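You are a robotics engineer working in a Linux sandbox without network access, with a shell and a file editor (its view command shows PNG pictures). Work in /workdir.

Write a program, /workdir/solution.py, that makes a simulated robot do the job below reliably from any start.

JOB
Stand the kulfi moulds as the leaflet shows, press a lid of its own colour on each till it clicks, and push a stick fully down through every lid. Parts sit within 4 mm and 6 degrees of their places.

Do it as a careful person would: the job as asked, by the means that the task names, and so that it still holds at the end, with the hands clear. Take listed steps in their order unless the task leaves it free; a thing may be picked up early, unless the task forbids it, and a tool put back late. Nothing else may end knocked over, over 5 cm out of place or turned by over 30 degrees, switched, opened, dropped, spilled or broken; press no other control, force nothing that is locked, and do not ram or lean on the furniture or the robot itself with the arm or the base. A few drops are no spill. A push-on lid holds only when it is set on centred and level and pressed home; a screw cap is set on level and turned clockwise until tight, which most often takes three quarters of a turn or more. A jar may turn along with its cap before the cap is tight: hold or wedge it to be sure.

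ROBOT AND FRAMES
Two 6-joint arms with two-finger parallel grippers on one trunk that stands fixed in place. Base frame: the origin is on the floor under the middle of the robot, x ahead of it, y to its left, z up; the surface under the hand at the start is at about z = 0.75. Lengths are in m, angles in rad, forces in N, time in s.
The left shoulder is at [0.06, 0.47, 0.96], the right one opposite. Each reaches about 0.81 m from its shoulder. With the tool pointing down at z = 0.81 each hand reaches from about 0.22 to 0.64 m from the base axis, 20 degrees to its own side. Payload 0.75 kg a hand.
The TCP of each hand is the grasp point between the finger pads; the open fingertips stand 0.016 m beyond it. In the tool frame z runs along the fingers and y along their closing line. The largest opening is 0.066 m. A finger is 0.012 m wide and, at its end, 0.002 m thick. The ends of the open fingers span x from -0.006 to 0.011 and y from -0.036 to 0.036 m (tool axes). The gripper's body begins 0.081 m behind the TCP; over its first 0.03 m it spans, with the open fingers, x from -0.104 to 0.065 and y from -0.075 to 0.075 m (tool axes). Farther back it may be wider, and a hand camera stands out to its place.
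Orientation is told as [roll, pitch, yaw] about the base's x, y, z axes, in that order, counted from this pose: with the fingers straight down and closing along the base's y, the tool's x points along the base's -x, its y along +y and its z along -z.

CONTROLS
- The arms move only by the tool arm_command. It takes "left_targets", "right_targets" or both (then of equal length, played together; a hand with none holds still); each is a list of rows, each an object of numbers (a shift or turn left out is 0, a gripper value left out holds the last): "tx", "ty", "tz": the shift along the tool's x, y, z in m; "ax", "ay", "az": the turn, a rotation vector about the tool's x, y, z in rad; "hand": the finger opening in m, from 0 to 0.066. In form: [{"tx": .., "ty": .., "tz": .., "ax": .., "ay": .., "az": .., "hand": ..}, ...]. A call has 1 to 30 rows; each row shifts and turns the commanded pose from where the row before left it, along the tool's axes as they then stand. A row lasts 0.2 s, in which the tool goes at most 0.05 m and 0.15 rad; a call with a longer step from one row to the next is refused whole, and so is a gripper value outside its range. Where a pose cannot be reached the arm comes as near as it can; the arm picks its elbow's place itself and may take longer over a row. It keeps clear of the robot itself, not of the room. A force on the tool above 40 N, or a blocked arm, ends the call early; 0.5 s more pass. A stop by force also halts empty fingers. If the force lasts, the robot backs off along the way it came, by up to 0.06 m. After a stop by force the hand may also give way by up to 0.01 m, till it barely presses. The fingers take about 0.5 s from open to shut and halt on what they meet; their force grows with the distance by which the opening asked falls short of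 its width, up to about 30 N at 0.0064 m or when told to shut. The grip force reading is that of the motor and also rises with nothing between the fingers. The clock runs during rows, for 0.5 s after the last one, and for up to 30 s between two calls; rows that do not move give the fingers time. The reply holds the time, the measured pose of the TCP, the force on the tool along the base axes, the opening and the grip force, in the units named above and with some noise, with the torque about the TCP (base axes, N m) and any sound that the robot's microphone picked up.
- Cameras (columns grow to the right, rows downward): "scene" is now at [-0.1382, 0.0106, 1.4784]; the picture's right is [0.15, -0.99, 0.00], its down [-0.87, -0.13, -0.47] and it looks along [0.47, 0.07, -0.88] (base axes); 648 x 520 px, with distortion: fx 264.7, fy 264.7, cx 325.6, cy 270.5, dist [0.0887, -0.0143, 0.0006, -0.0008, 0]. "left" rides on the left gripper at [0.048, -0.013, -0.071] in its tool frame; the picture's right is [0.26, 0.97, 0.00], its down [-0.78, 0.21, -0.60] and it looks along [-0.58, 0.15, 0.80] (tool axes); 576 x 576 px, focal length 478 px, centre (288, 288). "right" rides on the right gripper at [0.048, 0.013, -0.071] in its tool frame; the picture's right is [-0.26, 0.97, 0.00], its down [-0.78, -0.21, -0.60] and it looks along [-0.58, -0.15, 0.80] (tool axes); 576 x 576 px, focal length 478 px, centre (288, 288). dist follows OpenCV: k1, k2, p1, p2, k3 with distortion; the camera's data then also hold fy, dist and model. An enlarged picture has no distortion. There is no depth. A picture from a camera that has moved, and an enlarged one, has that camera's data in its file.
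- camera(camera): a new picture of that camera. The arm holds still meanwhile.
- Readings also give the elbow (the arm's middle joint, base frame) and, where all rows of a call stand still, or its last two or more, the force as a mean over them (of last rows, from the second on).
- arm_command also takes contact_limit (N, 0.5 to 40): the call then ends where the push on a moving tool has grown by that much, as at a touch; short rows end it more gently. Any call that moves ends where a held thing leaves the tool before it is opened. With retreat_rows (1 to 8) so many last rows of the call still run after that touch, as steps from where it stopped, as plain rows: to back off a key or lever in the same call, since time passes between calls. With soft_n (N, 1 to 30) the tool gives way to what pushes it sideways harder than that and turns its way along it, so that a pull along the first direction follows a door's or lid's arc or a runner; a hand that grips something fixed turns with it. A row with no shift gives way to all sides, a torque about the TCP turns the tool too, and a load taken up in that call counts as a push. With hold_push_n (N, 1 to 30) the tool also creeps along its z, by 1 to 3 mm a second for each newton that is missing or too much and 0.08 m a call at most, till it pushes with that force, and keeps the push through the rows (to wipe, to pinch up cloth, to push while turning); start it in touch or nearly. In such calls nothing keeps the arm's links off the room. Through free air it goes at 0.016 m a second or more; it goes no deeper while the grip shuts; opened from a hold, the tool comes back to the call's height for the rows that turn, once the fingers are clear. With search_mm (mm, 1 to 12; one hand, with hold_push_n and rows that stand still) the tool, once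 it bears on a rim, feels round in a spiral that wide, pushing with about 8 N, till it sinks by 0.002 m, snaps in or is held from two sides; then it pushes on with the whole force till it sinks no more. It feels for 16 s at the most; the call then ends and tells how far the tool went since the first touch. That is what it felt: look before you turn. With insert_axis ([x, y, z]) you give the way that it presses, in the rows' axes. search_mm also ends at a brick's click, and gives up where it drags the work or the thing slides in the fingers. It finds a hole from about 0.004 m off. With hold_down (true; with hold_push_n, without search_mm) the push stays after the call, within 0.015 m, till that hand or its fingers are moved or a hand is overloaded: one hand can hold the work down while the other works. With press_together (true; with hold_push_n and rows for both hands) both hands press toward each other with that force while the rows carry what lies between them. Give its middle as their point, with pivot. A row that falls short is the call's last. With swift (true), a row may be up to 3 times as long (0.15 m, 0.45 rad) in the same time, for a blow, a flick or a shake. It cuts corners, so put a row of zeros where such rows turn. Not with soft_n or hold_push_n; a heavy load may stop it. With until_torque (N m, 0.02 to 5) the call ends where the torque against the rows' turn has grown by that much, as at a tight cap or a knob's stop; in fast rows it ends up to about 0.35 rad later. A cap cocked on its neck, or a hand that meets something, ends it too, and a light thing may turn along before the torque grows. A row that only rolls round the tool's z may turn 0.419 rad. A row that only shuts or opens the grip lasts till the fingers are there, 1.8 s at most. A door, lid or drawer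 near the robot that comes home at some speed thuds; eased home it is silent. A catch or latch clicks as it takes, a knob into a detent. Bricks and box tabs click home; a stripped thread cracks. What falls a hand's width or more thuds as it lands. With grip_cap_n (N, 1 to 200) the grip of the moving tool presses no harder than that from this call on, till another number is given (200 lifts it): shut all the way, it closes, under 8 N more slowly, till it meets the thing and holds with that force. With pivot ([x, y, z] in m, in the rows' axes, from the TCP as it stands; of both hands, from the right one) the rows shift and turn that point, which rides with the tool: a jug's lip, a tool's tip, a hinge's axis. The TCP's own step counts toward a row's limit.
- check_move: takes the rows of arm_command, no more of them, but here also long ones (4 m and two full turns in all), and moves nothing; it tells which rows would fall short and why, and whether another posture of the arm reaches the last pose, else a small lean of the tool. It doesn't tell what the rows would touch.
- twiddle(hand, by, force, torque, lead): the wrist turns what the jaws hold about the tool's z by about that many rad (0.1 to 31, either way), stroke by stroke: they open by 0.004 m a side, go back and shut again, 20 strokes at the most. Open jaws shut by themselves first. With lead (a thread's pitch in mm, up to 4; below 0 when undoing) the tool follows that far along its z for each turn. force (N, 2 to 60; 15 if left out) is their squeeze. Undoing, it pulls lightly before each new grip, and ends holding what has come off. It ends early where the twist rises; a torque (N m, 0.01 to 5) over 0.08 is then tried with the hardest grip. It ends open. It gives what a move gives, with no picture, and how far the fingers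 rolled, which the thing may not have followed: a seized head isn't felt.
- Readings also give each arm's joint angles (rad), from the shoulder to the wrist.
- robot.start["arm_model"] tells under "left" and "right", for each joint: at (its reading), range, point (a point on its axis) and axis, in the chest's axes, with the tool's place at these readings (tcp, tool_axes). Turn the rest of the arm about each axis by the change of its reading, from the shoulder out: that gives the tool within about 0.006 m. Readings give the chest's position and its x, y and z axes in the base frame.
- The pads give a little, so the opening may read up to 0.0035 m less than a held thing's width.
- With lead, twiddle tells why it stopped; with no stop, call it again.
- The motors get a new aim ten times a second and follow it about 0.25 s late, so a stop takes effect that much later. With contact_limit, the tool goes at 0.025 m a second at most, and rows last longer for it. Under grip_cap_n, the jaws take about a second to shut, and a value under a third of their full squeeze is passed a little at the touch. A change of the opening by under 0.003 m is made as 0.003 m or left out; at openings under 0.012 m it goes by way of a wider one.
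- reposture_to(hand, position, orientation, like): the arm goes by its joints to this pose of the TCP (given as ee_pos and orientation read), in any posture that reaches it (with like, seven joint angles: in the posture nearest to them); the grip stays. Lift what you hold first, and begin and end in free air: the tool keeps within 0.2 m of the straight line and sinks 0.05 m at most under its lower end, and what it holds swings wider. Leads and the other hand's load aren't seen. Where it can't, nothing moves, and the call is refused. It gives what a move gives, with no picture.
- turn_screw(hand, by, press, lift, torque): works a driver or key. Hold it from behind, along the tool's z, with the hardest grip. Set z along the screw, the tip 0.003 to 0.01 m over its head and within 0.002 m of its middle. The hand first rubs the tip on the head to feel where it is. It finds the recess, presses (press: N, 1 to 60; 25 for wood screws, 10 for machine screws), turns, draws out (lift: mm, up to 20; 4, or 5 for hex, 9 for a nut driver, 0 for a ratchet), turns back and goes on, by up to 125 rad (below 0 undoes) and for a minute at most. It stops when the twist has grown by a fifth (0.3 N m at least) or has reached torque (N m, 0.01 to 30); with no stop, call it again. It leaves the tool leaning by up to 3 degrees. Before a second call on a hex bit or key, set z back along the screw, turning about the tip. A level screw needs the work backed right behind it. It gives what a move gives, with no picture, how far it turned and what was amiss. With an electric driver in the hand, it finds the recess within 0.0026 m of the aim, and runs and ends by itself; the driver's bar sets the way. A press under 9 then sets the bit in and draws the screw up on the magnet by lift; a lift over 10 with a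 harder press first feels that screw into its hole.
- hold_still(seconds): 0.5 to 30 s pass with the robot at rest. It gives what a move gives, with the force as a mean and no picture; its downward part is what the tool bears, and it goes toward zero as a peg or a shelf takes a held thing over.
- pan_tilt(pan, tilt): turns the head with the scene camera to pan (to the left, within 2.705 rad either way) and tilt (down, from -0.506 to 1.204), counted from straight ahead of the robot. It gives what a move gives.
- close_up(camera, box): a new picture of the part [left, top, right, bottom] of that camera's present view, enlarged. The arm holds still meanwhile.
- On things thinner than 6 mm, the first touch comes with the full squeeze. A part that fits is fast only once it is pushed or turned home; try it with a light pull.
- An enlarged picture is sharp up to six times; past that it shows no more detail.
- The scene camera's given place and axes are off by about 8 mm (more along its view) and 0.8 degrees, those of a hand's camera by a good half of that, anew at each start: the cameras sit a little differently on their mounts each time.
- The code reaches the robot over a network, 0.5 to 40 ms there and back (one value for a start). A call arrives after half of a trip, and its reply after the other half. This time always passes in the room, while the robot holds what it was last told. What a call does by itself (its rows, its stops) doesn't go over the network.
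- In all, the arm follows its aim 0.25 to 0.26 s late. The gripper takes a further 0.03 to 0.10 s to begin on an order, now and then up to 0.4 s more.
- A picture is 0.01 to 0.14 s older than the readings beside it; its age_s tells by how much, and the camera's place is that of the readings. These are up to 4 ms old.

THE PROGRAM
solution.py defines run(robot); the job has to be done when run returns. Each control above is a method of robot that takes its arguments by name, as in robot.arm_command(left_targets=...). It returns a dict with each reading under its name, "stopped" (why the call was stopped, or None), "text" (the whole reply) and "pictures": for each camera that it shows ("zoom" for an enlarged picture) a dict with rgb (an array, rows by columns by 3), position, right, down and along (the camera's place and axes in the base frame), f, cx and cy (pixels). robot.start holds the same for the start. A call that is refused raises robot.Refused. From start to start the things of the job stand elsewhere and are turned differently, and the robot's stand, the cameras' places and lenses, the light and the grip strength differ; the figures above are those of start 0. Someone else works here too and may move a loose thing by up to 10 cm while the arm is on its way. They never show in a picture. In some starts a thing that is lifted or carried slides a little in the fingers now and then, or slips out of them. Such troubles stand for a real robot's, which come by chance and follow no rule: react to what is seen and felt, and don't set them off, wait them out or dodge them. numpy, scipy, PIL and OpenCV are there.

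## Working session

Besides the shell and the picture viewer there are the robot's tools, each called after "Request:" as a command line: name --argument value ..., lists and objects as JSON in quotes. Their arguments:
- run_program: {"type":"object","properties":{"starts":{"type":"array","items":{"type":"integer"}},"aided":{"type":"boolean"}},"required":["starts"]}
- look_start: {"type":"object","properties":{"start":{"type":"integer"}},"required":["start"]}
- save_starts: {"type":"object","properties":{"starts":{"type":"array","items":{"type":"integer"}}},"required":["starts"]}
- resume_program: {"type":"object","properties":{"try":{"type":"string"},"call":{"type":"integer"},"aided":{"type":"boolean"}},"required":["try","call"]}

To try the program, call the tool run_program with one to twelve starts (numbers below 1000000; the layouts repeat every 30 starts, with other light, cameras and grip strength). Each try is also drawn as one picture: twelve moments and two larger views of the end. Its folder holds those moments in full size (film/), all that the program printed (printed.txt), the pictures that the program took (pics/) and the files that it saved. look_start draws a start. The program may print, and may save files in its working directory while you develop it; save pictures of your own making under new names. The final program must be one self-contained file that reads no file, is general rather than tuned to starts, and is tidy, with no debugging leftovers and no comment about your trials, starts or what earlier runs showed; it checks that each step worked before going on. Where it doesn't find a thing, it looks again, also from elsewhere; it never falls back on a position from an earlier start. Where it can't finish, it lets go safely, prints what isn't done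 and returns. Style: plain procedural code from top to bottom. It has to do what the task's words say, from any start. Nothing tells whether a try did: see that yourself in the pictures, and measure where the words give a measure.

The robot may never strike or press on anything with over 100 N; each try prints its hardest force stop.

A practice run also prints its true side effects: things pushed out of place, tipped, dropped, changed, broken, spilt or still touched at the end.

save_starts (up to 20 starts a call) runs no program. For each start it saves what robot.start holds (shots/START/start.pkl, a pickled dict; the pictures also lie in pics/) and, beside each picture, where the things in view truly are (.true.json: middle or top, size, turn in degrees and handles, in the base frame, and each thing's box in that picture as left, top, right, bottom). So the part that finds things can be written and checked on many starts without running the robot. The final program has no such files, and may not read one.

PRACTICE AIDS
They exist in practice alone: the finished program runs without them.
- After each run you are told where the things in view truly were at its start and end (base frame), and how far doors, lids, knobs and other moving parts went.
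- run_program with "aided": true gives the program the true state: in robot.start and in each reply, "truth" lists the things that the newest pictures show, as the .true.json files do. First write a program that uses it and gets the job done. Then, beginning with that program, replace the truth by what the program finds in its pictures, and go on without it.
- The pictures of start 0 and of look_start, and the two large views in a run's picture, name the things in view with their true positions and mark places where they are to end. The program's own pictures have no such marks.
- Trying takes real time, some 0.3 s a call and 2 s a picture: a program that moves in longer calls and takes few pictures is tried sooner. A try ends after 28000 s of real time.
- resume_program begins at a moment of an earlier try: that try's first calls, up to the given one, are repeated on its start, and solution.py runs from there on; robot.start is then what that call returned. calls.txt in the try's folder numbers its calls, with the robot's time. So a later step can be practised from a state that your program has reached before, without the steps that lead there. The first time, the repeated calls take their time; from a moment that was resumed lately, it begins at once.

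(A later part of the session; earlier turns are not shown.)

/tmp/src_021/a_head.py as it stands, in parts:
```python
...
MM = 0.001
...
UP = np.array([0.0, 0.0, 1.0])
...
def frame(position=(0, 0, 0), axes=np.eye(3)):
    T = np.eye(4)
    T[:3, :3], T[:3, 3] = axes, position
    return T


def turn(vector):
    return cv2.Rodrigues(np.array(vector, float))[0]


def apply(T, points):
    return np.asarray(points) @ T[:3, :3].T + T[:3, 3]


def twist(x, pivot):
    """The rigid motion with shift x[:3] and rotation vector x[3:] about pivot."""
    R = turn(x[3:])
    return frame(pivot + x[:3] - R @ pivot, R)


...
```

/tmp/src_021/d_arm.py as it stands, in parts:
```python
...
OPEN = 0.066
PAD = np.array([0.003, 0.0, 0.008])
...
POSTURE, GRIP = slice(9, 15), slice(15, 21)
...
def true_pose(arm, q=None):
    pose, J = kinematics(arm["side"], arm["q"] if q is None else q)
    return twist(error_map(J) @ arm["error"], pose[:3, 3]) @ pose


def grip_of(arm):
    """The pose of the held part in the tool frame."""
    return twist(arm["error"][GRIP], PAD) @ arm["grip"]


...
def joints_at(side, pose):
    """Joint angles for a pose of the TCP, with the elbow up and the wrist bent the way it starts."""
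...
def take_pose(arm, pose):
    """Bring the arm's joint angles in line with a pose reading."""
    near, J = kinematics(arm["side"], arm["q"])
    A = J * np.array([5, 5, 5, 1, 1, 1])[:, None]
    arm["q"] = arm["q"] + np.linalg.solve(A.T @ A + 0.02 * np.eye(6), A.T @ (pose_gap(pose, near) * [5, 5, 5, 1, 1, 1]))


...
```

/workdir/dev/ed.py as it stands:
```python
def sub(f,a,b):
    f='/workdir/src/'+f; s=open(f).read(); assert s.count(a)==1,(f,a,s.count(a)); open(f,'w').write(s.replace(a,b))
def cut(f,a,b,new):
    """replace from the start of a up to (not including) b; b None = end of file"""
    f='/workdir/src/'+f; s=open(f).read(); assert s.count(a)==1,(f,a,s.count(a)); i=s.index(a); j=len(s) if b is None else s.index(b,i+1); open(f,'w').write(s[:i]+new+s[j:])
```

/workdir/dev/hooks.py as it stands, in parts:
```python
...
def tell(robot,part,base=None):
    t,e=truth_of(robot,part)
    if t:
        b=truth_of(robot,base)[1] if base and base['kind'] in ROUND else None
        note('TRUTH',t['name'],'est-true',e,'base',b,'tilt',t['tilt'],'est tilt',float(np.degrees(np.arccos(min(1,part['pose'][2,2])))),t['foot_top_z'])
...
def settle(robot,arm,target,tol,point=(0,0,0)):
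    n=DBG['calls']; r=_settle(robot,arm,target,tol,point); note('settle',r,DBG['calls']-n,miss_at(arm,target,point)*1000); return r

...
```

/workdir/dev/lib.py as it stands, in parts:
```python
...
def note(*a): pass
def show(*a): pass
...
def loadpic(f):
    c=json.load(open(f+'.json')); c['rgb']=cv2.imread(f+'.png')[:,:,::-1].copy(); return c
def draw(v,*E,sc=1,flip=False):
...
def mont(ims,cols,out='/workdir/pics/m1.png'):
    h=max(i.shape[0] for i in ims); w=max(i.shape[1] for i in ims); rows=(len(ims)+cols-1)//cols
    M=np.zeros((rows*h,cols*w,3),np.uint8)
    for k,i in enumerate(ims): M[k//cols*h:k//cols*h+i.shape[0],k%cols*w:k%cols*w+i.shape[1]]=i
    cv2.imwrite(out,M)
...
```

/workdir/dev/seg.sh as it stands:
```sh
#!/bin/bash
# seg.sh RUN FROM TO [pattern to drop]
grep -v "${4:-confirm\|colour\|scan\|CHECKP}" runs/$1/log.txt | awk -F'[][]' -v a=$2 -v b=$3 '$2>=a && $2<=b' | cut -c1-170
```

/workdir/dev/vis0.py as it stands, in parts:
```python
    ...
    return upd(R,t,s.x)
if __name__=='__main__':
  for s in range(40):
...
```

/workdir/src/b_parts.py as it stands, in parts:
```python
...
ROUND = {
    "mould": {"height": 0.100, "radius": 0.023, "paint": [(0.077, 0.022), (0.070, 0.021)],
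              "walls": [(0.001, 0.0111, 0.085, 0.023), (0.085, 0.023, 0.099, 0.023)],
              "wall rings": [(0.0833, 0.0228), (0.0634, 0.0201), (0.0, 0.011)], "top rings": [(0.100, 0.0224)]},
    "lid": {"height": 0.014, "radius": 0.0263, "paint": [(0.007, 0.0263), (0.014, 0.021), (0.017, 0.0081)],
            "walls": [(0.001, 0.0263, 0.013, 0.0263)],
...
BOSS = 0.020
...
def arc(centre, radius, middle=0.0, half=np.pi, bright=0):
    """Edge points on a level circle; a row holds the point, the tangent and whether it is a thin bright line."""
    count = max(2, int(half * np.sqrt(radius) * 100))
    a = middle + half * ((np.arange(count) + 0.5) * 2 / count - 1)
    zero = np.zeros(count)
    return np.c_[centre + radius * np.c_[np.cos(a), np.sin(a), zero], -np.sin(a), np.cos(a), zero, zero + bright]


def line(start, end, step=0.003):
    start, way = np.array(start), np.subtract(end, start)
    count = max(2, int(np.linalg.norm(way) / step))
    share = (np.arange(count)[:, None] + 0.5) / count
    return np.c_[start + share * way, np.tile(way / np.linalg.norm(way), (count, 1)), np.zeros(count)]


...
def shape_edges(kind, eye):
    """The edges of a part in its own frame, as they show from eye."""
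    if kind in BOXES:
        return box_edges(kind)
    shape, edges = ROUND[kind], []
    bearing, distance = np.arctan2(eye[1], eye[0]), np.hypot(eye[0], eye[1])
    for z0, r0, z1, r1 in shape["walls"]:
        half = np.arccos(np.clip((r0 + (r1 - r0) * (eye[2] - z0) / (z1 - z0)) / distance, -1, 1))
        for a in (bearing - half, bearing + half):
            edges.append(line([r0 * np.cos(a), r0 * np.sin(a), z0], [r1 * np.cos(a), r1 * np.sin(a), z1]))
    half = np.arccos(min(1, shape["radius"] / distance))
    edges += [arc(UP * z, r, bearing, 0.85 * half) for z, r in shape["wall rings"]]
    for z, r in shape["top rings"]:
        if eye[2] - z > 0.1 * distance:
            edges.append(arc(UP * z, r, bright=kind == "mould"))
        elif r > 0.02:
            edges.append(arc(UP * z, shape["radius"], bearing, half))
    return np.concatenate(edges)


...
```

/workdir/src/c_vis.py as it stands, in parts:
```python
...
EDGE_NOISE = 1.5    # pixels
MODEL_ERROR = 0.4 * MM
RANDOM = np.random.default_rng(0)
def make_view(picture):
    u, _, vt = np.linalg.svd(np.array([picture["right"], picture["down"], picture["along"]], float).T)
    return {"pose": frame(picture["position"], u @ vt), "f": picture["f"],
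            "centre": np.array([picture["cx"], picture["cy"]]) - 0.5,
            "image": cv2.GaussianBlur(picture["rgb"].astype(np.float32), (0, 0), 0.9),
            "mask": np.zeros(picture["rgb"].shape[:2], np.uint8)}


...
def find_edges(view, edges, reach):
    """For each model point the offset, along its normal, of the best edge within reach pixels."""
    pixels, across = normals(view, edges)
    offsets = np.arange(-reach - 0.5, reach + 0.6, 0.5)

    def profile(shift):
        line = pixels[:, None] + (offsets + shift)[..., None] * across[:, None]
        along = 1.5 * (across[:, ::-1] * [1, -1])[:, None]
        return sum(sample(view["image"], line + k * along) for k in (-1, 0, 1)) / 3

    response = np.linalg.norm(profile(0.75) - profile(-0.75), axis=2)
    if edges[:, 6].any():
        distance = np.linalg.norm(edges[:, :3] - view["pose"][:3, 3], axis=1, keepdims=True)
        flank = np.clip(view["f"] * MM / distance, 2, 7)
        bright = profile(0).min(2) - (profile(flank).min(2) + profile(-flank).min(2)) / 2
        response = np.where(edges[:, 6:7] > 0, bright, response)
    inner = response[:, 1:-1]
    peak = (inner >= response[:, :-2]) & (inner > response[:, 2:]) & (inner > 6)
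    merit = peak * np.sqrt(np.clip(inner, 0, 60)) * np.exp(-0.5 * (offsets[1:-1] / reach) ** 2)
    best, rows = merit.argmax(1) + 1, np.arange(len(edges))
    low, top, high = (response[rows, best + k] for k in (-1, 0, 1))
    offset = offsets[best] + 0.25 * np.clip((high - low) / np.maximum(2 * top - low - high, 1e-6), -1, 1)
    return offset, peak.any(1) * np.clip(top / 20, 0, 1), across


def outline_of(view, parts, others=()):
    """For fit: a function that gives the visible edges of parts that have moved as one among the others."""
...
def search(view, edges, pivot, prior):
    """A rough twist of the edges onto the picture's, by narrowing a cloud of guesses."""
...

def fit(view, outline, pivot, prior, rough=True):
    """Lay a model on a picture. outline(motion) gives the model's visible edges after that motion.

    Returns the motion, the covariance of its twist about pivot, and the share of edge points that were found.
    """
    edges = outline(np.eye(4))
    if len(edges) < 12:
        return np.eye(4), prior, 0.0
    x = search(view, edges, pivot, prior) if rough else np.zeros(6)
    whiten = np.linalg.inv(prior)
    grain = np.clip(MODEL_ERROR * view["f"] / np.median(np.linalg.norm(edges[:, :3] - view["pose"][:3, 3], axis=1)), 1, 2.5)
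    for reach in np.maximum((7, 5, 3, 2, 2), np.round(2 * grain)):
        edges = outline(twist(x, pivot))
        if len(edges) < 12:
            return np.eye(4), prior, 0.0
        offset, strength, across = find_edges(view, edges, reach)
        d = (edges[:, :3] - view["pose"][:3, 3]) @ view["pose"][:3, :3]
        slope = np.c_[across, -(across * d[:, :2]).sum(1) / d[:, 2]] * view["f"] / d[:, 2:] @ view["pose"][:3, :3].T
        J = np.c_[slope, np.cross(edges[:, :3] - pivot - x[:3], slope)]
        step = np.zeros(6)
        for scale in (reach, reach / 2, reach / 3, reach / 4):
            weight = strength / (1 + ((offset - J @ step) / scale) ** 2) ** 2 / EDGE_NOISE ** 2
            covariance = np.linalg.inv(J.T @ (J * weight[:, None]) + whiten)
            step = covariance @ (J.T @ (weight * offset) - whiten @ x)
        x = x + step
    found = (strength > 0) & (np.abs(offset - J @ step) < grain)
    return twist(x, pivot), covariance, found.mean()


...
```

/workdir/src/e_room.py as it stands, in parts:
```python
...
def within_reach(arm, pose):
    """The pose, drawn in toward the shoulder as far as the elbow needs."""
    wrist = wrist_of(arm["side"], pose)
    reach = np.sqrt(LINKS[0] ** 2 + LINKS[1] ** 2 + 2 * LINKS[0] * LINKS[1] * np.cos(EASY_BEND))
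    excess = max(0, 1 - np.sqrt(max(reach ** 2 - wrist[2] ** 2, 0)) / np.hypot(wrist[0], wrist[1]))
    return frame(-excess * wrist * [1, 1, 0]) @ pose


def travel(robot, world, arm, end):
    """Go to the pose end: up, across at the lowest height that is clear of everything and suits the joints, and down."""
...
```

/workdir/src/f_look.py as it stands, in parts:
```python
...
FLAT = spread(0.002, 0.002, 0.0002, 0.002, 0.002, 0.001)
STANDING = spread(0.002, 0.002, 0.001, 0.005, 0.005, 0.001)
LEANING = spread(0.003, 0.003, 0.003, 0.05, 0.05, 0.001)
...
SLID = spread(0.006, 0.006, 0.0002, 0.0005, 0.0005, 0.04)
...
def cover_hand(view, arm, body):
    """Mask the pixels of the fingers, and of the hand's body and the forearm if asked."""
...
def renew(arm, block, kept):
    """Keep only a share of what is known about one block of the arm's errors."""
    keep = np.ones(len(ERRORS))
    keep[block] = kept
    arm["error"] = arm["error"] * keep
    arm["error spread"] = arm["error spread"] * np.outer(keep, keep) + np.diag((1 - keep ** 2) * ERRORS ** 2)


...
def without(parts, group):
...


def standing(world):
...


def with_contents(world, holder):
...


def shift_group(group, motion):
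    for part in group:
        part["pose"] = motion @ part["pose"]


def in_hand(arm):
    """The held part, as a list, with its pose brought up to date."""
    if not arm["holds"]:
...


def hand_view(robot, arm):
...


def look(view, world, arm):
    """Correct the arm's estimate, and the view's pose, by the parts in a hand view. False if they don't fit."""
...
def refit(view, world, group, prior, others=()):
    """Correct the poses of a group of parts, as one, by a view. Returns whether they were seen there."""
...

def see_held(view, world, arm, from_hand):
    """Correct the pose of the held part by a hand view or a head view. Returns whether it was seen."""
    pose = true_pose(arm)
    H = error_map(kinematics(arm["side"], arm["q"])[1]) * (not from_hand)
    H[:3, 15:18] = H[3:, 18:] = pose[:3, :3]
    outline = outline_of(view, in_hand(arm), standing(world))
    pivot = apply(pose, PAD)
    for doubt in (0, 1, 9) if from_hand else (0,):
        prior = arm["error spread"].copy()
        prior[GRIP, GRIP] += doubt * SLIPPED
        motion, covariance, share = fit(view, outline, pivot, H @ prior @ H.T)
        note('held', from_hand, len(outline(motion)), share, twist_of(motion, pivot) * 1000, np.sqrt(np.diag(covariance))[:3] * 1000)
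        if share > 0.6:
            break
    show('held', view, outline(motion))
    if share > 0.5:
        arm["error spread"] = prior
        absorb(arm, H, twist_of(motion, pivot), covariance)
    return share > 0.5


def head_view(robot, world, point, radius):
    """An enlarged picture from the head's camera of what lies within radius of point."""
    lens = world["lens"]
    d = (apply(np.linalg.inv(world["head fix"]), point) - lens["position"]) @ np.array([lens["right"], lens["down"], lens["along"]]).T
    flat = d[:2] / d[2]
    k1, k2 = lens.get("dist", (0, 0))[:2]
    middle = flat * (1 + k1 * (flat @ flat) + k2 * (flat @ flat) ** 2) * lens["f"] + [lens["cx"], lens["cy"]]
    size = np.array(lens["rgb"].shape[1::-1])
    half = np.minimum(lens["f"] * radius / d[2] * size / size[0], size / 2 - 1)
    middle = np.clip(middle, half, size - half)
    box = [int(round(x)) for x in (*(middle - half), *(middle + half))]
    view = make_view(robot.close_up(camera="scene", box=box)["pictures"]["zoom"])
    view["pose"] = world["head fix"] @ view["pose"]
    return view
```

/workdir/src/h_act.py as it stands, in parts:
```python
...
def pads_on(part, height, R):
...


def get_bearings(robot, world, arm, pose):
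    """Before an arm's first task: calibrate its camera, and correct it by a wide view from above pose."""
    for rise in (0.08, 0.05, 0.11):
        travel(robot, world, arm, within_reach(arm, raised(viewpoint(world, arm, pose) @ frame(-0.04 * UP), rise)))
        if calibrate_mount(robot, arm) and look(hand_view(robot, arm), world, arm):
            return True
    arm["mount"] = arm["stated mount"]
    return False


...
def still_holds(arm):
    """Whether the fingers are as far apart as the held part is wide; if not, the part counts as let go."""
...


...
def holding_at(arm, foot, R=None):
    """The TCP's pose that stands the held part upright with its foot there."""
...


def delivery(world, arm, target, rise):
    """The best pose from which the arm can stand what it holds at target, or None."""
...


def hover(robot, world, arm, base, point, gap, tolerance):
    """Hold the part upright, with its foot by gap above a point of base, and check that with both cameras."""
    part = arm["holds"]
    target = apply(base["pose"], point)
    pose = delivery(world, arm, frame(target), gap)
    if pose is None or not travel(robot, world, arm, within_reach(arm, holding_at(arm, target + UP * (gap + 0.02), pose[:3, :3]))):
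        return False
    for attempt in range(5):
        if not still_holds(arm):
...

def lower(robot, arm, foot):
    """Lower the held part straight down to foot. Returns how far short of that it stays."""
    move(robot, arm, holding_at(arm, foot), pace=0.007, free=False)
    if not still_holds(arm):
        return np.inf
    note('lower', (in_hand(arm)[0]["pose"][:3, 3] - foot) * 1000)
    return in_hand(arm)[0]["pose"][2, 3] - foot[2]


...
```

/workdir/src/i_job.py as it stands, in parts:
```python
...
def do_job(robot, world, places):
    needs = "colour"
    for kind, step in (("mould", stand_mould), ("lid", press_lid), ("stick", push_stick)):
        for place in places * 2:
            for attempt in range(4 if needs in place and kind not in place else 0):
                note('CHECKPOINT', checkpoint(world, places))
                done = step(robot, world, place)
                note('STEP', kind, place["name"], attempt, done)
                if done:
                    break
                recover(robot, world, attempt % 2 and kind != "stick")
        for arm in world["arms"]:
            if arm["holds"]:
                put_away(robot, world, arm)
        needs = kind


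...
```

View /workdir/pics/m1.png

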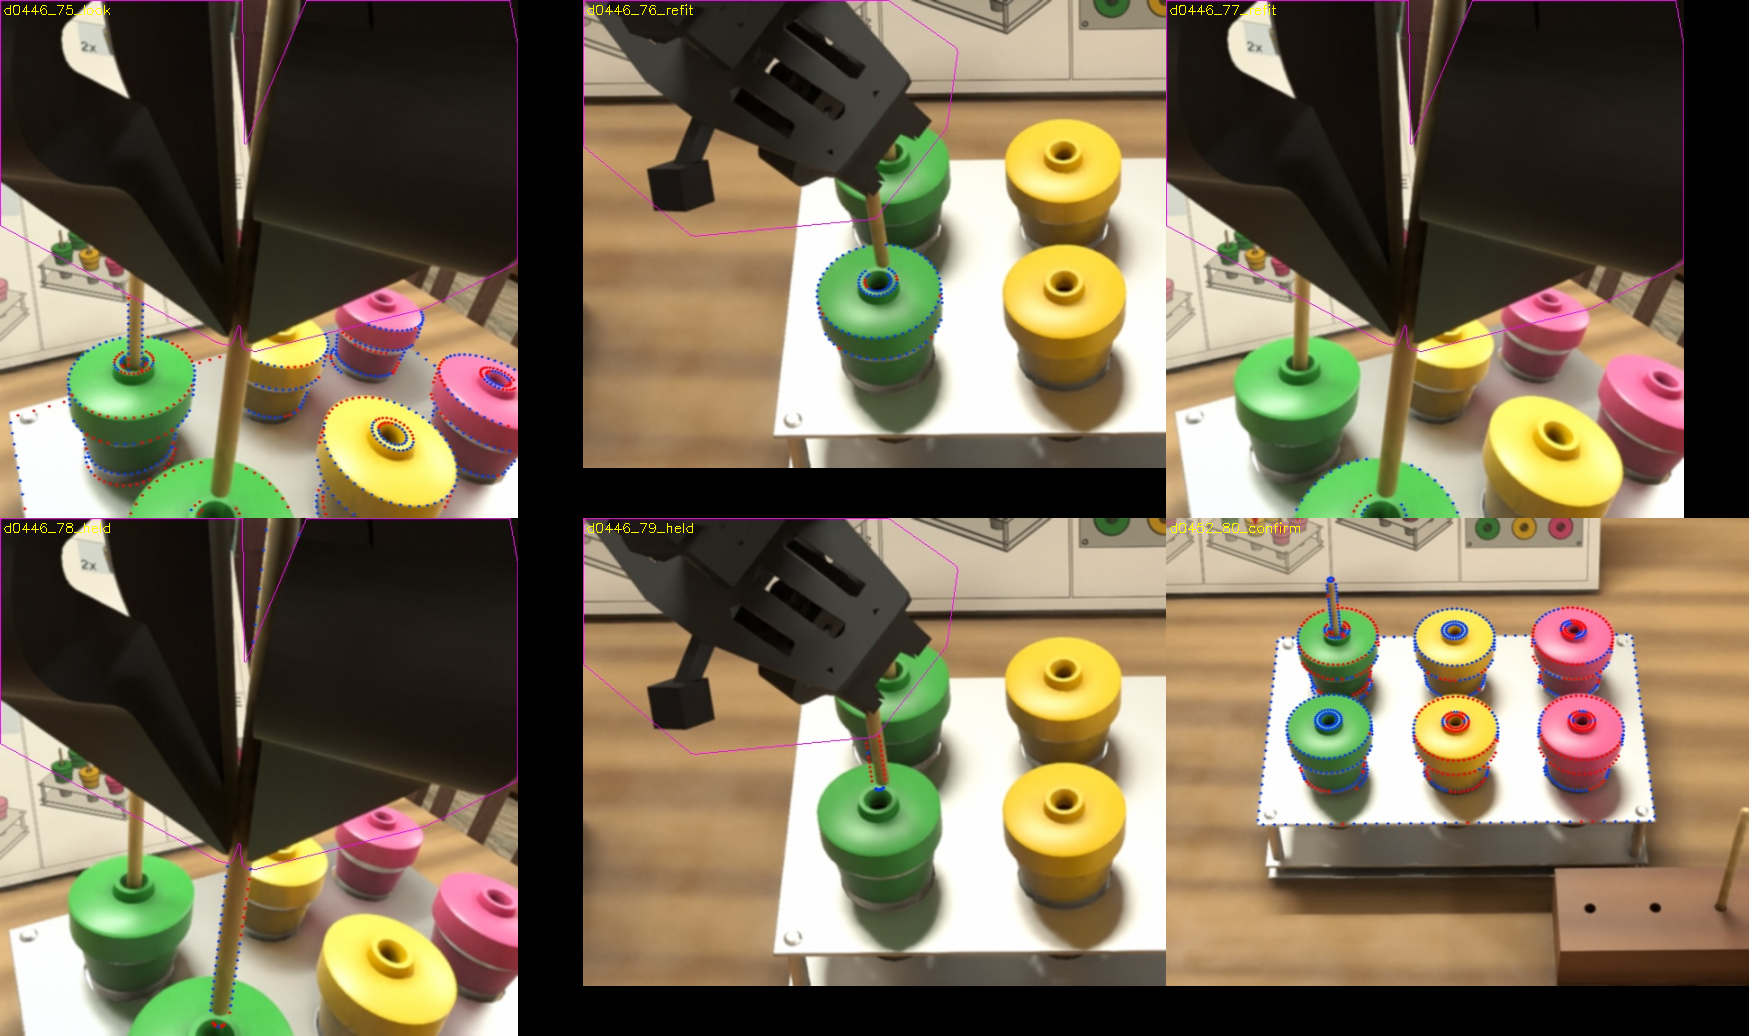

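```bash
cd /workdir && ls runs/023_start90/pics | awk -F_ '$1>=420 && $1<=447' | tr '\n' ' '; cat runs/023_start90/pics/446_left.json; echo; ls runs/023_start90 | grep -v "^d0\|^c0" | head -40 | tr '\n' ' '; sed -n 418,448p runs/023_start90/calls.txt | tr '\n' ';'; dev/seg.sh 023_start90 415 436
```

```text
425_right.json 425_right.png 437_left.json 437_left.png 440_left.json 440_left.png 445_left.json 445_left.png 447_zoom.json 447_zoom.png 
calls.txt film film.png log.txt pics printed.txt solution.py 418 589.3 s arm_command;419 590.6 s arm_command;420 591.7 s arm_command;421 592.8 s arm_command;422 594.4 s arm_command;423 594.4 s camera;424 601.9 s arm_command;425 606.9 s arm_command;426 606.9 s camera;427 608.4 s arm_command;428 612.3 s arm_command;429 612.4 s camera;430 613.6 s arm_command;431 614.3 s arm_command;432 615.4 s arm_command;433 617.2 s arm_command;434 617.2 s camera;435 621.5 s arm_command;436 621.5 s close_up;437 621.8 s camera;438 623.7 s arm_command;439 624.4 s arm_command;440 625.1 s arm_command;441 625.9 s arm_command;442 626.7 s arm_command;443 627.4 s arm_command;444 628.1 s arm_command;445 628.1 s close_up;446 628.1 s camera;447 630.1 s arm_command;448 635.1 s arm_command;[416] settle True 1 [-0.0 0.3 -0.0]
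[418] press 5 [-1.2 1.0 -1.2 4.6 9.3 6.8]
[419] press 9 [-2.1 1.2 -1.7 5.9 12.3 3.4]
[423] look l 297 0.6443 [-0.9 -0.3 -0.1 3.0 -1.2 10.1] [0.3 0.2 0.3]
[423] refit stick 46 0.9783 [-2.4 0.3 2.2 25.6 15.5 -0.0] [1.3 0.8 1.5]
[423] sits [-2.4 0.3 2.2] 1.713
[423] TRUTH bamboo stick est-true [10.0 3.7 2.7] base None tilt 0 est tilt 1.713 [0.782, 0.917]
[423] STEP stick far left 0 True
[423] PLAN stick None left 28.01 0.07 0.255 [-1.2 -0.5 0.8 0.0 0.8 -0.0] False
[426] look l 366 0.6776 [ 0.8 -0.6 0.3 7.6 1.4 7.3] [0.2 0.3 0.2]
[426] refit stick 76 0.8158 [ 0.4 -0.5 -0.5 -0.4 -0.3 -0.0] [0.8 1.3 0.3]
[429] look l 112 0.9554 [0.2 0.7 0.6 1.0 4.7 4.1] [0.2 0.2 0.3]
[429] refit stick 64 0.875 [-2.1 1.9 -0.0 4.2 -4.5 0.0] [0.7 0.9 1.0]
[431] settle True 2 [-0.4 0.0 -1.4]
[434] held True 57 0.8596 [ 0.1 -1.0 -0.2 3.1 -1.2 0.2] [0.7 0.9 1.4]
[436] refit rack 950 0.6656 [ 1.4 0.2 -0.0 0.0 0.1 -4.1] [0.2 0.1 0.2]cat: runs/023_start90/pics/446_left.json: No such file or directory
```

```bash
cd /workdir && cat > dev/an4.py <<'E'
import re,glob,sys,numpy as np
for kind in ('bamboo stick','kulfi lid'):
  print(kind)
  for d in sorted(glob.glob(f'runs/{sys.argv[1]}_start*')):
    L=open(d+'/log.txt').read().split('\n'); out=[]
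    for k,l in enumerate(L):
        if kind in l and 'TRUTH' in l and 'base [' in l:
            nxt=[x for x in L[k+1:k+3] if x]
            if nxt and 'lower' in nxt[0]:
                e,b=[np.array(x.split(),float) for x in re.findall(r'(?:true|base) \[([^\]]*)\]',l)]; r=e-b
                r[1]=(r[1]+39)%78-39; r[0]=(r[0]+39)%78-39
                h=[x for x in L[k-3:k] if 'held False' in x]; sh=float(h[-1].split()[4]) if h else -1
                out.append('(%.1f,%.1f,%.1f|%.1f)'%(*r,sh))
    print(d[-3:],' '.join(out))
E
python3 dev/an4.py 023
```

```text
bamboo stick
100 (-0.5,0.2,0.1|1.0) (-3.1,-0.7,2.4|0.8) (0.4,0.5,-0.3|1.0) (-7.1,-1.4,1.4|0.6) (-1.5,0.9,1.6|1.0) (-4.3,0.3,2.6|0.6)
101 (-0.5,-1.2,-0.8|0.7) (-3.5,-2.8,1.7|0.0) (-4.4,-2.1,1.2|0.4) (-3.1,-1.8,0.1|0.4) (-6.7,-0.9,0.6|0.3) (-8.2,-0.6,0.7|0.2) (-5.3,-0.5,-1.9|0.5) (-4.1,0.3,2.1|0.4) (-3.1,-0.4,0.3|0.3)
t90 (-3.1,-0.4,0.3|0.6) (-4.5,1.1,1.4|0.2)
t91 (-0.8,-0.1,-3.4|0.5) (0.0,-0.4,-3.6|0.7) (-4.8,-2.7,1.7|0.3)
t94 (-1.2,0.5,-0.9|1.0) (-3.4,-3.1,0.6|0.5) (-5.6,0.5,3.2|1.0) (-2.9,-0.3,-0.2|0.2) (-4.0,-2.1,2.3|0.7) (-0.5,0.7,0.8|0.6) (-3.8,-2.0,-0.3|0.2)
t98 (-3.3,-0.7,0.3|1.0) (0.2,-2.0,-1.1|0.9) (-2.3,0.5,1.9|1.0) (-2.7,-0.9,1.5|0.6) (-3.5,2.2,2.2|0.7) (-4.7,-1.9,0.8|0.2) (-3.7,-1.2,1.3|0.3)
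t99 (-0.9,0.1,0.6|1.0) (-2.1,-1.0,0.5|0.6) (-1.7,0.2,1.0|0.9) (-2.9,0.2,-1.1|0.7) (-2.2,0.2,-0.5|0.6) (-1.4,0.8,1.6|0.9) (-2.9,-0.2,2.4|0.1)
kulfi lid
100 (-0.3,-0.6,0.0|0.0) (0.4,0.0,0.9|0.0) (1.0,0.8,0.4|0.0) (0.3,0.0,2.0|0.0) (-1.4,-0.7,24.8|0.0) (-0.4,2.2,23.0|0.0)
101 (1.7,-0.1,-0.3|0.8) (-0.4,-0.6,1.2|0.3) (0.9,-0.1,-0.5|0.9) (0.9,0.3,-1.6|1.0) (0.2,0.3,22.9|0.8) (0.7,-0.7,23.0|0.2)
t90 (0.7,-0.1,1.0|0.0) (0.1,-0.5,1.7|0.0) (0.3,0.1,1.1|0.0) (-0.3,0.2,2.1|0.0) (-1.2,0.0,22.9|1.0) (1.7,-1.4,25.0|0.0)
t91 (1.0,-0.2,0.2|0.3) (0.4,0.7,0.6|0.0) (1.1,0.0,-1.1|0.9) (1.0,0.9,-1.8|0.6) (0.2,-0.2,23.9|0.5) (1.4,-0.6,24.1|0.0)
t94 (1.4,-0.6,-0.3|0.0) (1.0,0.7,0.6|0.0) (0.0,1.2,0.5|0.0) (1.4,-0.3,-3.0|0.1) (0.7,1.0,26.8|0.0) (-0.4,-1.3,22.9|0.1)
t98 (0.8,0.5,0.5|0.0) (0.9,0.4,1.0|0.0) (1.2,0.1,0.4|0.0) (0.5,0.4,1.6|0.0) (0.2,-0.3,25.3|0.0) (-1.8,-0.8,24.4|0.5)
t99 (-0.1,-0.1,-0.3|0.0) (0.9,0.0,1.9|0.0) (0.2,-0.6,-0.5|0.0) (0.4,-0.3,-0.7|0.9) (0.9,2.3,23.7|0.0) (1.7,0.3,24.1|0.6)
```

```bash
cd /workdir && ls runs/023_start90/pics/*.png | wc -l; grep -c "camera\|close_up" runs/023_start90/calls.txt; ls runs/023_start90/pics/*.png | sed 's/.*\///' | awk -F_ '$1>=400 && $1<=475' | tr '\n' ' '; echo; awk '$1>=385 && $1<=460 && ($4=="camera"||$4=="close_up"){printf "%s:%s ",$1,$4}' runs/023_start90/calls.txt; echo; cat runs/023_start90/pics/445_left.json; du -sh runs; df -h /workdir | tail -1
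```

```text
493
490
402_right.png 406_zoom.png 407_right.png 410_zoom.png 411_right.png 415_zoom.png 416_right.png 418_zoom.png 419_right.png 425_right.png 437_left.png 440_left.png 445_left.png 447_zoom.png 448_left.png 452_zoom.png 453_left.png 467_left.png 470_left.png 473_left.png 
394:camera 397:camera 402:camera 404:close_up 405:camera 409:close_up 410:camera 423:camera 426:camera 429:camera 434:camera 436:close_up 437:camera 445:close_up 446:camera 450:camera 451:close_up 452:close_up 453:close_up 454:close_up 455:close_up 456:close_up 457:close_up 458:close_up 459:close_up 460:close_up 
{"position": [0.2796, -0.0272, 0.9304], "right": [0.7785, 0.6262, -0.0446], "down": [0.3657, -0.3947, 0.8429], "along": [0.5101, -0.6724, -0.5362], "f": 478.4, "cx": 288.0, "cy": 288.0, "age_s": 0.035}5.9G	runs
/dev/vda        252G  8.2G   74G  11% /
```

```bash
cd /workdir/dev && python3 - <<'E'
from ed import *
# silhouettes get a common, unknown widening
sub('b_parts.py','''    """Edge points on a level circle; a row holds the point, the tangent and whether it is a thin bright line."""''',
'''    """Edge points on a level circle; a row holds the point, the tangent and 1 for a thin bright line, -1 for a wall's side."""''')
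sub('b_parts.py','''def line(start, end, step=0.003):''','''def line(start, end, step=0.003, sort=0):''')
sub('b_parts.py','''(count, 1)), np.zeros(count)]''','''(count, 1)), np.full(count, sort)]''')
sub('b_parts.py','''        for a in (bearing - half, bearing + half):
            edges.append(line([r0 * np.cos(a), r0 * np.sin(a), z0], [r1 * np.cos(a), r1 * np.sin(a), z1]))''',
'''        for side in (-1, 1):
            out = turn(UP * (bearing + side * half))[:, 0]
            edges.append(line(*[r0 * out + UP * z0, r1 * out + UP * z1][::side], sort=-1))''')
sub('c_vis.py','''    if edges[:, 6].any():''','''    if (edges[:, 6] > 0).any():''')
sub('c_vis.py','''MODEL_ERROR = 0.4 * MM''','''BLOOM = 0.8         # pixels by which a round part may look wider or thinner than it is
MODEL_ERROR = 0.4 * MM''')
sub('c_vis.py','''    x = search(view, edges, pivot, prior) if rough else np.zeros(6)
    whiten = np.linalg.inv(prior)
''','''    x = search(view, edges, pivot, prior)
    whiten = np.diag(np.full(7, BLOOM ** -2))
    whiten[:6, :6] = np.linalg.inv(prior)
''')
sub('c_vis.py','def fit(view, outline, pivot, prior, rough=True):','def fit(view, outline, pivot, prior):')
sub('c_vis.py','''slope)]
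        step = np.zeros(6)''','''slope), edges[:, 6] < 0]
        step = np.zeros(7)''')
sub('c_vis.py','''- whiten @ x)
        x = x + step
''','''- whiten[:, :6] @ x)
        x = x + step[:6]
''')
sub('c_vis.py','return twist(x, pivot), covariance, found.mean()','return twist(x, pivot), covariance[:6, :6], found.mean()')

sub('f_look.py','''def shift_group(''','''def stack_at(world, point):
    """The mould that stands on the same vertical as point, with its lid and stick."""
    return [part for part in standing(world) if part["kind"] in ROUND and np.linalg.norm(part["pose"][:2, 3] - point[:2]) < 0.012]


def shift_group(''')
sub('f_look.py','''def see_held(''','''def refit_rack(view, world, others=()):
    """Correct the rack by a head view, and then each mould in it, as they have some play. False if it isn't there."""
    group = with_contents(world, world["rack"])
    seen = refit(view, world, group, SLID, others)
    for part in group if seen else []:
        if part["kind"] == "mould":
            refit(view, world, stack_at(world, part["pose"][:3, 3]), FLAT, others)
    return seen


def line_up(views, world, arm, lid):
    """Correct the held stick by how far to the side of the lid's middle it shows in each view. Returns whether all did."""
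    stick = in_hand(arm)[0]
    foot, rows = stick["pose"][:3, 3], []
    for view in views:
        shifts = []
        for part, prior in ((stick, LEANING), (lid, STANDING)):
            outline = outline_of(view, [part], without(standing(world) + [stick], [part]))
            motion, _, share = fit(view, outline, foot, prior)
            note('line_up', part['kind'], len(outline(motion)), share, (apply(motion, foot) - foot) * 1000)
            show('line', view, outline(motion))
            shifts += [apply(motion, foot)] * (share > 0.45)
        across = np.cross(UP, foot - view["pose"][:3, 3])
        if len(shifts) == 2:
            rows.append(np.r_[across, across @ (shifts[0] - shifts[1])] / np.linalg.norm(across))
    system = np.array(rows + list(0.12 * np.eye(4)[:3]))
    error = np.linalg.lstsq(system[:, :3], system[:, 3], rcond=None)[0]
    note('line_up error', len(rows), error * 1000)
    arm["error"][GRIP][:3] += true_pose(arm)[:3, :3].T @ error
    return len(rows) == len(views)


def see_held(''')
cut('h_act.py','def hover(','def lower(','''def take_aim(head, view, world, arm, base):
    """Correct what is known of the arm, the held part and its base by a head view and a hand view. False if they don't fit."""
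    seen = look(view, world, arm)
    if base["kind"] in ROUND:
        stack = stack_at(world, base["pose"][:3, 3])
        refit(head, world, stack, FLAT, in_hand(arm))
        before = base["pose"]
        refit(view, world, [base], STANDING, in_hand(arm))
        shift_group(without(stack, [base]), base["pose"] @ np.linalg.inv(before))
    seen = see_held(view, world, arm, True) and seen
    if arm["holds"]["kind"] == "stick":
        return line_up((view, head), world, arm, base) or seen
    return see_held(head, world, arm, False) or seen


def hover(robot, world, arm, base, point, gap, tolerance):
    """Hold the part upright, with its foot by gap above a point of base, and check that with both cameras."""
    target = apply(base["pose"], point)
    pose = delivery(world, arm, frame(target), gap)
    if pose is None or not travel(robot, world, arm, within_reach(arm, holding_at(arm, target + UP * (gap + 0.02), pose[:3, :3]))):
        return False
    for attempt in range(5):
        if not still_holds(arm):
            return False
        head = head_view(robot, world, target + UP * 0.03, 0.2 if attempt == 0 else 0.12)
        cover_hand(head, arm, True)
        if attempt == 0 and base["kind"] != "board" and not refit_rack(head, world, in_hand(arm)):
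            return False
        if not take_aim(head, hand_view(robot, arm), world, arm, base):
            return False
        target = apply(base["pose"], point)
        miss = in_hand(arm)[0]["pose"][:3, 3] - target - UP * gap
        note('hover', attempt, miss * 1000, 'grip', arm['error'][GRIP] * 1000)
        tell(robot, arm["holds"], base)
        if attempt and np.linalg.norm(miss * [1, 1, 0.2]) < tolerance * (1 + attempt / 4):
            return True
        settle(robot, arm, holding_at(arm, target + UP * gap), tolerance * 0.7, grip_of(arm)[:3, 3])
    return False


''')
E
cat > t18.py <<'E'
# replay of the estimation in the stick steps of a run
from lib import *
import lib,re,os
def pictures(d):
    calls=[l.split() for l in open(d+'/calls.txt')]; calls=[int(c[0]) for c in calls if c[-1] in('camera','close_up')]
    files=sorted(glob.glob(d+'/pics/*.png'),key=lambda f:int(os.path.basename(f).split('_')[0]))[3:]
    return dict(zip(calls,[f[:-4] for f in files]))
def hv(arm,f):
    v=make_view(loadpic(f)); pose=v['pose']@np.linalg.inv(arm['stated mount']); arm['q']=joints_at(arm['side'],pose); take_pose(arm,pose)
    v['pose']=true_pose(arm)@arm['mount']; cover_hand(v,arm,False); return v
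def steps(d):
    L=open(d+'/log.txt').read().split('\n'); P=pictures(d); cur=None
    for l in L:
        if not l: continue
        n=int(l[1:l.index(']')])
        if 'CHECKPOINT' in l: cur={'c':n,'low':None,'plans':[]}
        elif ' PLAN ' in l: cur['plans'].append(l)
        elif ' lower ' in l and cur['low'] is None: cur['low']=n; cur['lowv']=l.split('lower')[1]
        elif 'STEP stick' in l and cur['low'] and len(cur['plans'])==1:
            cur['name']=' '.join(l.split()[3:5]); cur['ok']=l.split()[-1]; cur['pics']=[P[k] for k in range(cur['c']+1,cur['low']) if k in P]; yield cur
if __name__=='__main__':
  log=[]; lib.note=lambda *a: log.append(a); ims=[]
  lib.show=lambda tag,v,e: ims.append(draw(v,e,flip=v['image'].shape[0]==576)) if tag=='line' else None
  for d in sys.argv[1:]:
    for s in steps(d):
        world,places=pickle.load(open(f"{d}/c{s['c']:04d}.pkl",'rb')); F=s['pics']; log.clear(); ims.clear()
        arm=next(a for a in world['arms'] if F[0].endswith(a['side'])); lid=next(p for p in places if p['name']==s['name'])['lid']
        height=float(s['plans'][0].split()[6]); arm['opening']=OPEN; v=hv(arm,F[0]); look(v,world,arm)
        arm['opening']=.026; v=hv(arm,F[1]); look(v,world,arm); pad=apply(true_pose(arm),PAD)
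        stick=min((p for p in standing(world) if p['kind']=='stick'),key=lambda p:np.linalg.norm(p['pose'][:2,3]-pad[:2])); refit(v,world,[stick],STANDING)
        arm['grip']=np.linalg.inv(pads_on(stick,height,true_pose(arm)[:3,:3]))@stick['pose']; renew(arm,GRIP,0); arm['holds']=stick; stick['held']=True; arm['opening']=.0045
        see_held(hv(arm,F[2]),world,arm,True); out=[]
        for k in range(3,len(F)-1,2):
            v=hv(arm,F[k+1]); head=make_view(loadpic(F[k])); head['pose']=world['head fix']@head['pose']; cover_hand(head,arm,True); log.clear()
            if k==3: refit_rack(head,world,in_hand(arm)); out.append('rack %.2f'%log[0][3])
            log.clear(); ok=take_aim(head,v,world,arm,lid); miss=in_hand(arm)[0]['pose'][:3,3]-apply(lid['pose'],UP*(BOSS+.007))
            sh=' '.join('%.1f'%a[3] for a in log if a[0]=='line_up'); e=[a[2] for a in log if a[0]=='line_up error'][0]; lk=[a[3] for a in log if a[0]=='look'][-1:] or [0]
            out.append('[%.2f|%s|d %.1f %.1f|m %.1f %.1f %.1f]'%(lk[0],sh,*e[:2],*miss*1000))
        print(d[-3:],s['c'],s['name'],arm['side'][0],s['ok'],s['lowv'],out[0],*out[1:][-2:],flush=True)
        mont(ims[-4:],4,f"/tmp/lu_{d[-3:]}_{s['c']}.jpg")
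E
R=../runs/023_start; (python3 t18.py ${R}90 ${R}91 ${R}94 ${R}98 > /tmp/a.txt 2>&1 &  python3 t18.py ${R}99 ${R}100 ${R}101 > /tmp/b.txt 2>&1; wait); cat /tmp/a.txt /tmp/b.txt
```

```text
Traceback (most recent call last):
  File "/workdir/dev/t18.py", line 36, in <module>
    log.clear(); ok=take_aim(head,v,world,arm,lid); miss=in_hand(arm)[0]['pose'][:3,3]-apply(lid['pose'],UP*(BOSS+.007))
                    ~~~~~~~~^^^^^^^^^^^^^^^^^^^^^^
  File "<string>", line 1270, in take_aim
  File "<string>", line 806, in line_up
TypeError: can't multiply sequence by non-int of type 'numpy.bool'
Traceback (most recent call last):
  File "/workdir/dev/t18.py", line 36, in <module>
    log.clear(); ok=take_aim(head,v,world,arm,lid); miss=in_hand(arm)[0]['pose'][:3,3]-apply(lid['pose'],UP*(BOSS+.007))
                    ~~~~~~~~^^^^^^^^^^^^^^^^^^^^^^
  File "<string>", line 1270, in take_aim
  File "<string>", line 806, in line_up
TypeError: can't multiply sequence by non-int of type 'numpy.bool'
```

```bash
cd /workdir/dev && python3 - <<'E'
from ed import *
sub('f_look.py','''            shifts += [apply(motion, foot)] * (share > 0.45)
''','''            if share > 0.45:
                shifts.append(apply(motion, foot))
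''')
E
R=../runs/023_start; (python3 t18.py ${R}90 ${R}91 ${R}94 ${R}98 > /tmp/a.txt 2>&1 &  python3 t18.py ${R}99 ${R}100 ${R}101 > /tmp/b.txt 2>&1; wait); cat /tmp/a.txt /tmp/b.txt
```

```text
t90 391 far left l True  [-0.1 0.8 0.6] rack 0.55 [0.85|1.0 0.9 0.9 0.9|d 4.0 -2.2|m -0.1 -3.6 22.2] [0.80|1.0 0.8 1.0 0.9|d -1.0 0.6|m 3.6 -1.0 -1.8]
t90 423 near left l False  [ 3.8 -4.5 10.6] rack 0.66 [0.65|1.0 0.0 1.0 1.0|d 0.2 -1.0|m -1.6 -1.7 19.4] [0.58|1.0 0.8 1.0 0.9|d -0.1 0.1|m 2.9 -2.7 -0.7]
t91 405 far left r False  [3.1 3.6 5.7] rack 0.68 [0.82|0.8 0.8 0.9 0.9|d 0.8 0.3|m 1.8 1.3 5.6] [0.76|0.8 0.7 0.9 0.9|d -0.0 -0.0|m 3.7 2.0 5.1]
t91 464 near left r False  [ 3.7 2.5 10.5] rack 0.66 [0.72|1.0 0.8 0.8 0.9|d 4.8 2.8|m 10.9 -0.9 20.2] [0.73|1.0 0.7 0.8 0.9|d 0.9 0.4|m 6.3 4.2 -2.6]
t94 481 far left l True  [ 0.2 0.7 -3.0] rack 0.58 [0.75|1.0 0.0 1.0 0.9|d 0.3 -5.4|m -5.0 1.3 -2.8] [0.78|0.9 0.0 1.0 0.9|d 0.1 -2.3|m -2.5 0.3 12.0]
t94 524 near left r True  [-0.8 -0.6 -0.2] rack 0.66 [0.75|1.0 0.0 1.0 0.9|d -0.2 4.2|m -0.6 3.1 -0.9] [0.73|1.0 1.0 1.0 0.9|d 7.2 5.3|m 0.1 -0.6 -0.8]
t94 574 far middle r True  [0.1 1.9 2.4] rack 0.60 [0.00|1.0 0.0 0.9 0.9|d 0.1 1.0|m 3.5 -0.8 14.8] [0.81|1.0 0.0 1.0 0.9|d 0.4 5.6|m -6.3 -0.0 -0.0]
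t94 613 near middle r False  [2.0 2.9 9.0] rack 0.65 [0.60|0.9 0.9 0.9 0.9|d 0.9 0.4|m 1.9 0.0 1.6] [0.58|1.0 0.8 0.9 0.9|d 0.2 0.1|m 4.2 1.2 2.1]
t94 827 near right r True  [-0.1 -1.2 -0.5] rack 0.80 [0.71|0.9 0.0 1.0 0.8|d -0.0 -0.0|m 6.9 -0.7 19.7] [0.71|0.9 0.7 0.8 0.8|d 0.3 0.1|m 1.1 -0.3 -0.4]
t94 884 near middle r True  [-0.6 -0.5 1.3] rack 0.68 [0.65|0.8 1.0 0.9 0.9|d 1.1 0.6|m -12.3 -13.0 17.9] [0.55|1.0 0.6 0.8 0.9|d 1.8 0.9|m 3.0 1.3 0.5]
t98 502 far left r True  [ 0.0 0.7 -0.6] rack 0.71 [0.00|0.9 0.0 1.0 0.9|d 0.1 2.0|m -3.0 1.0 -1.4] [0.00|1.0 0.0 0.7 0.9|d 0.1 2.2|m -7.3 -3.0 -2.7]
t98 545 near left r True  [ 0.5 -0.1 1.5] rack 0.68 [0.65|1.0 0.0 0.9 0.9|d 0.2 4.5|m -7.0 -0.3 2.8] [0.66|1.0 0.0 0.9 1.0|d -0.1 -1.8|m -4.4 0.6 3.1]
t98 592 far middle r True  [0.5 0.8 1.5] rack 0.60 [0.00|0.9 0.0 1.0 0.9|d 0.5 3.7|m -4.5 1.3 -1.8] [0.00|1.0 0.0 1.0 0.9|d 0.1 0.5|m -3.6 1.1 -1.1]
t98 631 near middle r True  [ 1.1 -1.1 0.5] rack 0.61 [0.70|1.0 1.0 0.7 0.9|d 5.6 2.6|m 2.3 -7.0 19.3] [0.71|1.0 0.8 0.9 0.9|d -0.0 -0.1|m 0.7 0.5 -0.0]
t98 695 far right r True  [2.1 1.3 2.5] rack 0.60 [0.88|0.9 0.0 1.0 0.9|d 0.7 3.1|m -1.9 -0.3 4.2] [0.80|1.0 0.0 1.0 0.9|d 0.7 3.0|m -11.1 2.5 2.1]
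t98 742 near right r False  [ 6.6 1.6 11.1] rack 0.64 [0.71|1.0 0.8 0.8 0.9|d 0.4 0.2|m 6.0 3.0 -0.0] [0.72|1.0 0.8 0.7 0.9|d 0.2 0.1|m 5.7 1.7 0.6]
t99 538 far left r True  [ 0.8 -0.2 -0.3] rack 0.78 [0.00|1.0 0.0 0.8 0.9|d 0.1 1.5|m -1.3 -0.1 14.7] [0.00|1.0 0.0 0.9 0.9|d 0.4 4.1|m -4.2 0.2 -3.1]
t99 574 near left r True  [ 1.0 1.4 -0.0] rack 0.78 [0.80|1.0 1.0 1.0 0.9|d 5.4 3.1|m 0.5 -2.8 -2.4] [0.78|1.0 1.0 1.0 0.9|d 1.0 0.7|m 0.0 0.1 -0.9]
t99 619 far middle r True  [0.7 0.4 2.5] rack 0.69 [0.00|1.0 0.0 1.0 0.9|d 0.3 1.8|m 7.6 -4.4 27.5] [0.00|1.0 0.0 1.0 0.9|d 0.9 4.5|m -4.5 0.6 1.8]
t99 653 near middle r False  [5.4 2.6 8.2] rack 0.68 [0.70|1.0 0.7 0.9 0.9|d 1.3 0.5|m 3.8 -0.6 1.4] [0.70|1.0 0.9 0.9 0.9|d 0.3 0.1|m 2.4 0.3 2.9]
t99 740 far right r True  [-0.2 0.7 0.6] rack 0.65 [0.00|1.0 0.0 0.9 0.9|d 0.4 1.5|m 5.5 -4.0 20.4] [0.93|1.0 0.0 0.9 0.9|d 0.8 2.8|m -4.7 2.2 -1.4]
t99 776 near right r True  [-0.4 0.7 -0.2] rack 0.65 [0.60|1.0 0.7 1.0 0.9|d 0.4 -0.1|m -2.4 -1.0 18.2] [0.58|1.0 0.7 1.0 0.9|d 0.5 0.0|m 1.3 0.4 0.5]
100 493 far left l True  [ 1.3 -0.8 3.0] rack 0.63 [0.00|1.0 0.0 0.7 0.9|d 0.1 -2.7|m -4.2 -0.5 -1.6] [0.00|0.9 0.0 1.0 0.9|d 0.2 -5.9|m -8.2 0.3 -0.8]
100 538 near left r True  [ 0.9 -0.2 -1.4] rack 0.65 [0.60|1.0 0.0 0.8 0.9|d 0.0 -1.6|m 3.2 -1.3 -0.7] [0.64|1.0 0.0 0.8 0.9|d 0.1 -2.1|m 5.2 0.1 -1.2]
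100 580 far middle r True  [-0.3 -0.6 -1.3] rack 0.63 [0.00|1.0 0.0 0.9 0.9|d 0.0 0.5|m -1.0 4.1 19.6] [0.00|1.0 0.0 0.7 0.9|d 0.2 2.4|m -1.4 -0.3 -1.5]
100 614 near middle r False  [-1.4 0.3 -2.3] rack 0.70 [0.66|1.0 0.0 1.0 0.9|d -0.2 -2.2|m -2.0 1.3 2.8] [0.62|1.0 0.0 0.9 0.9|d 0.5 4.7|m -3.9 0.5 1.9]
100 705 far right r True  [ 0.2 -1.4 -2.4] rack 0.69 [0.00|1.0 0.0 0.9 0.9|d 0.6 3.3|m -6.6 6.0 12.7] [0.86|1.0 0.0 1.0 0.9|d 1.0 5.2|m -9.4 1.6 -0.8]
100 740 near right r True  [ 0.5 -0.1 0.1] rack 0.71 [0.52|1.0 0.0 1.0 0.9|d 1.0 4.8|m -0.5 1.8 -2.5] [0.55|1.0 0.9 1.0 0.9|d 1.2 -4.9|m 1.5 -0.4 -3.1]
101 468 far left r True  [0.9 0.6 0.1] rack 0.75 [0.86|1.0 0.8 1.0 0.9|d 0.6 0.3|m 4.4 2.4 1.1] [0.81|1.0 0.8 0.9 0.9|d 0.0 -0.0|m 2.6 1.2 0.4]
101 515 near left r True  [ 0.1 -0.0 0.1] rack 0.75 [0.79|1.0 1.0 0.9 0.9|d 2.1 1.3|m 7.6 -2.5 22.9] [0.82|1.0 0.8 1.0 0.9|d 1.0 0.5|m 2.8 2.1 -0.4]
101 550 far middle r True  [-1.0 -0.1 0.0] rack 0.71 [0.78|1.0 0.9 1.0 0.9|d 3.8 1.6|m 6.7 -0.8 21.5] [0.78|1.0 0.8 1.0 0.9|d 0.9 0.2|m 4.6 1.6 -1.6]
101 585 near middle r True  [0.3 0.5 0.4] rack 0.68 [0.73|1.0 0.8 1.0 1.0|d -0.5 -0.6|m 4.3 -4.8 21.9] [0.77|1.0 0.8 0.8 0.9|d 1.7 0.7|m 0.8 0.5 1.9]
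101 649 far right r False  [ 5.2 3.7 10.5] rack 0.58 [0.60|1.0 0.9 1.0 0.9|d 5.4 1.7|m 6.0 -2.0 18.8] [0.61|1.0 0.8 0.9 0.9|d 0.2 -0.1|m 5.6 2.3 -0.4]
```

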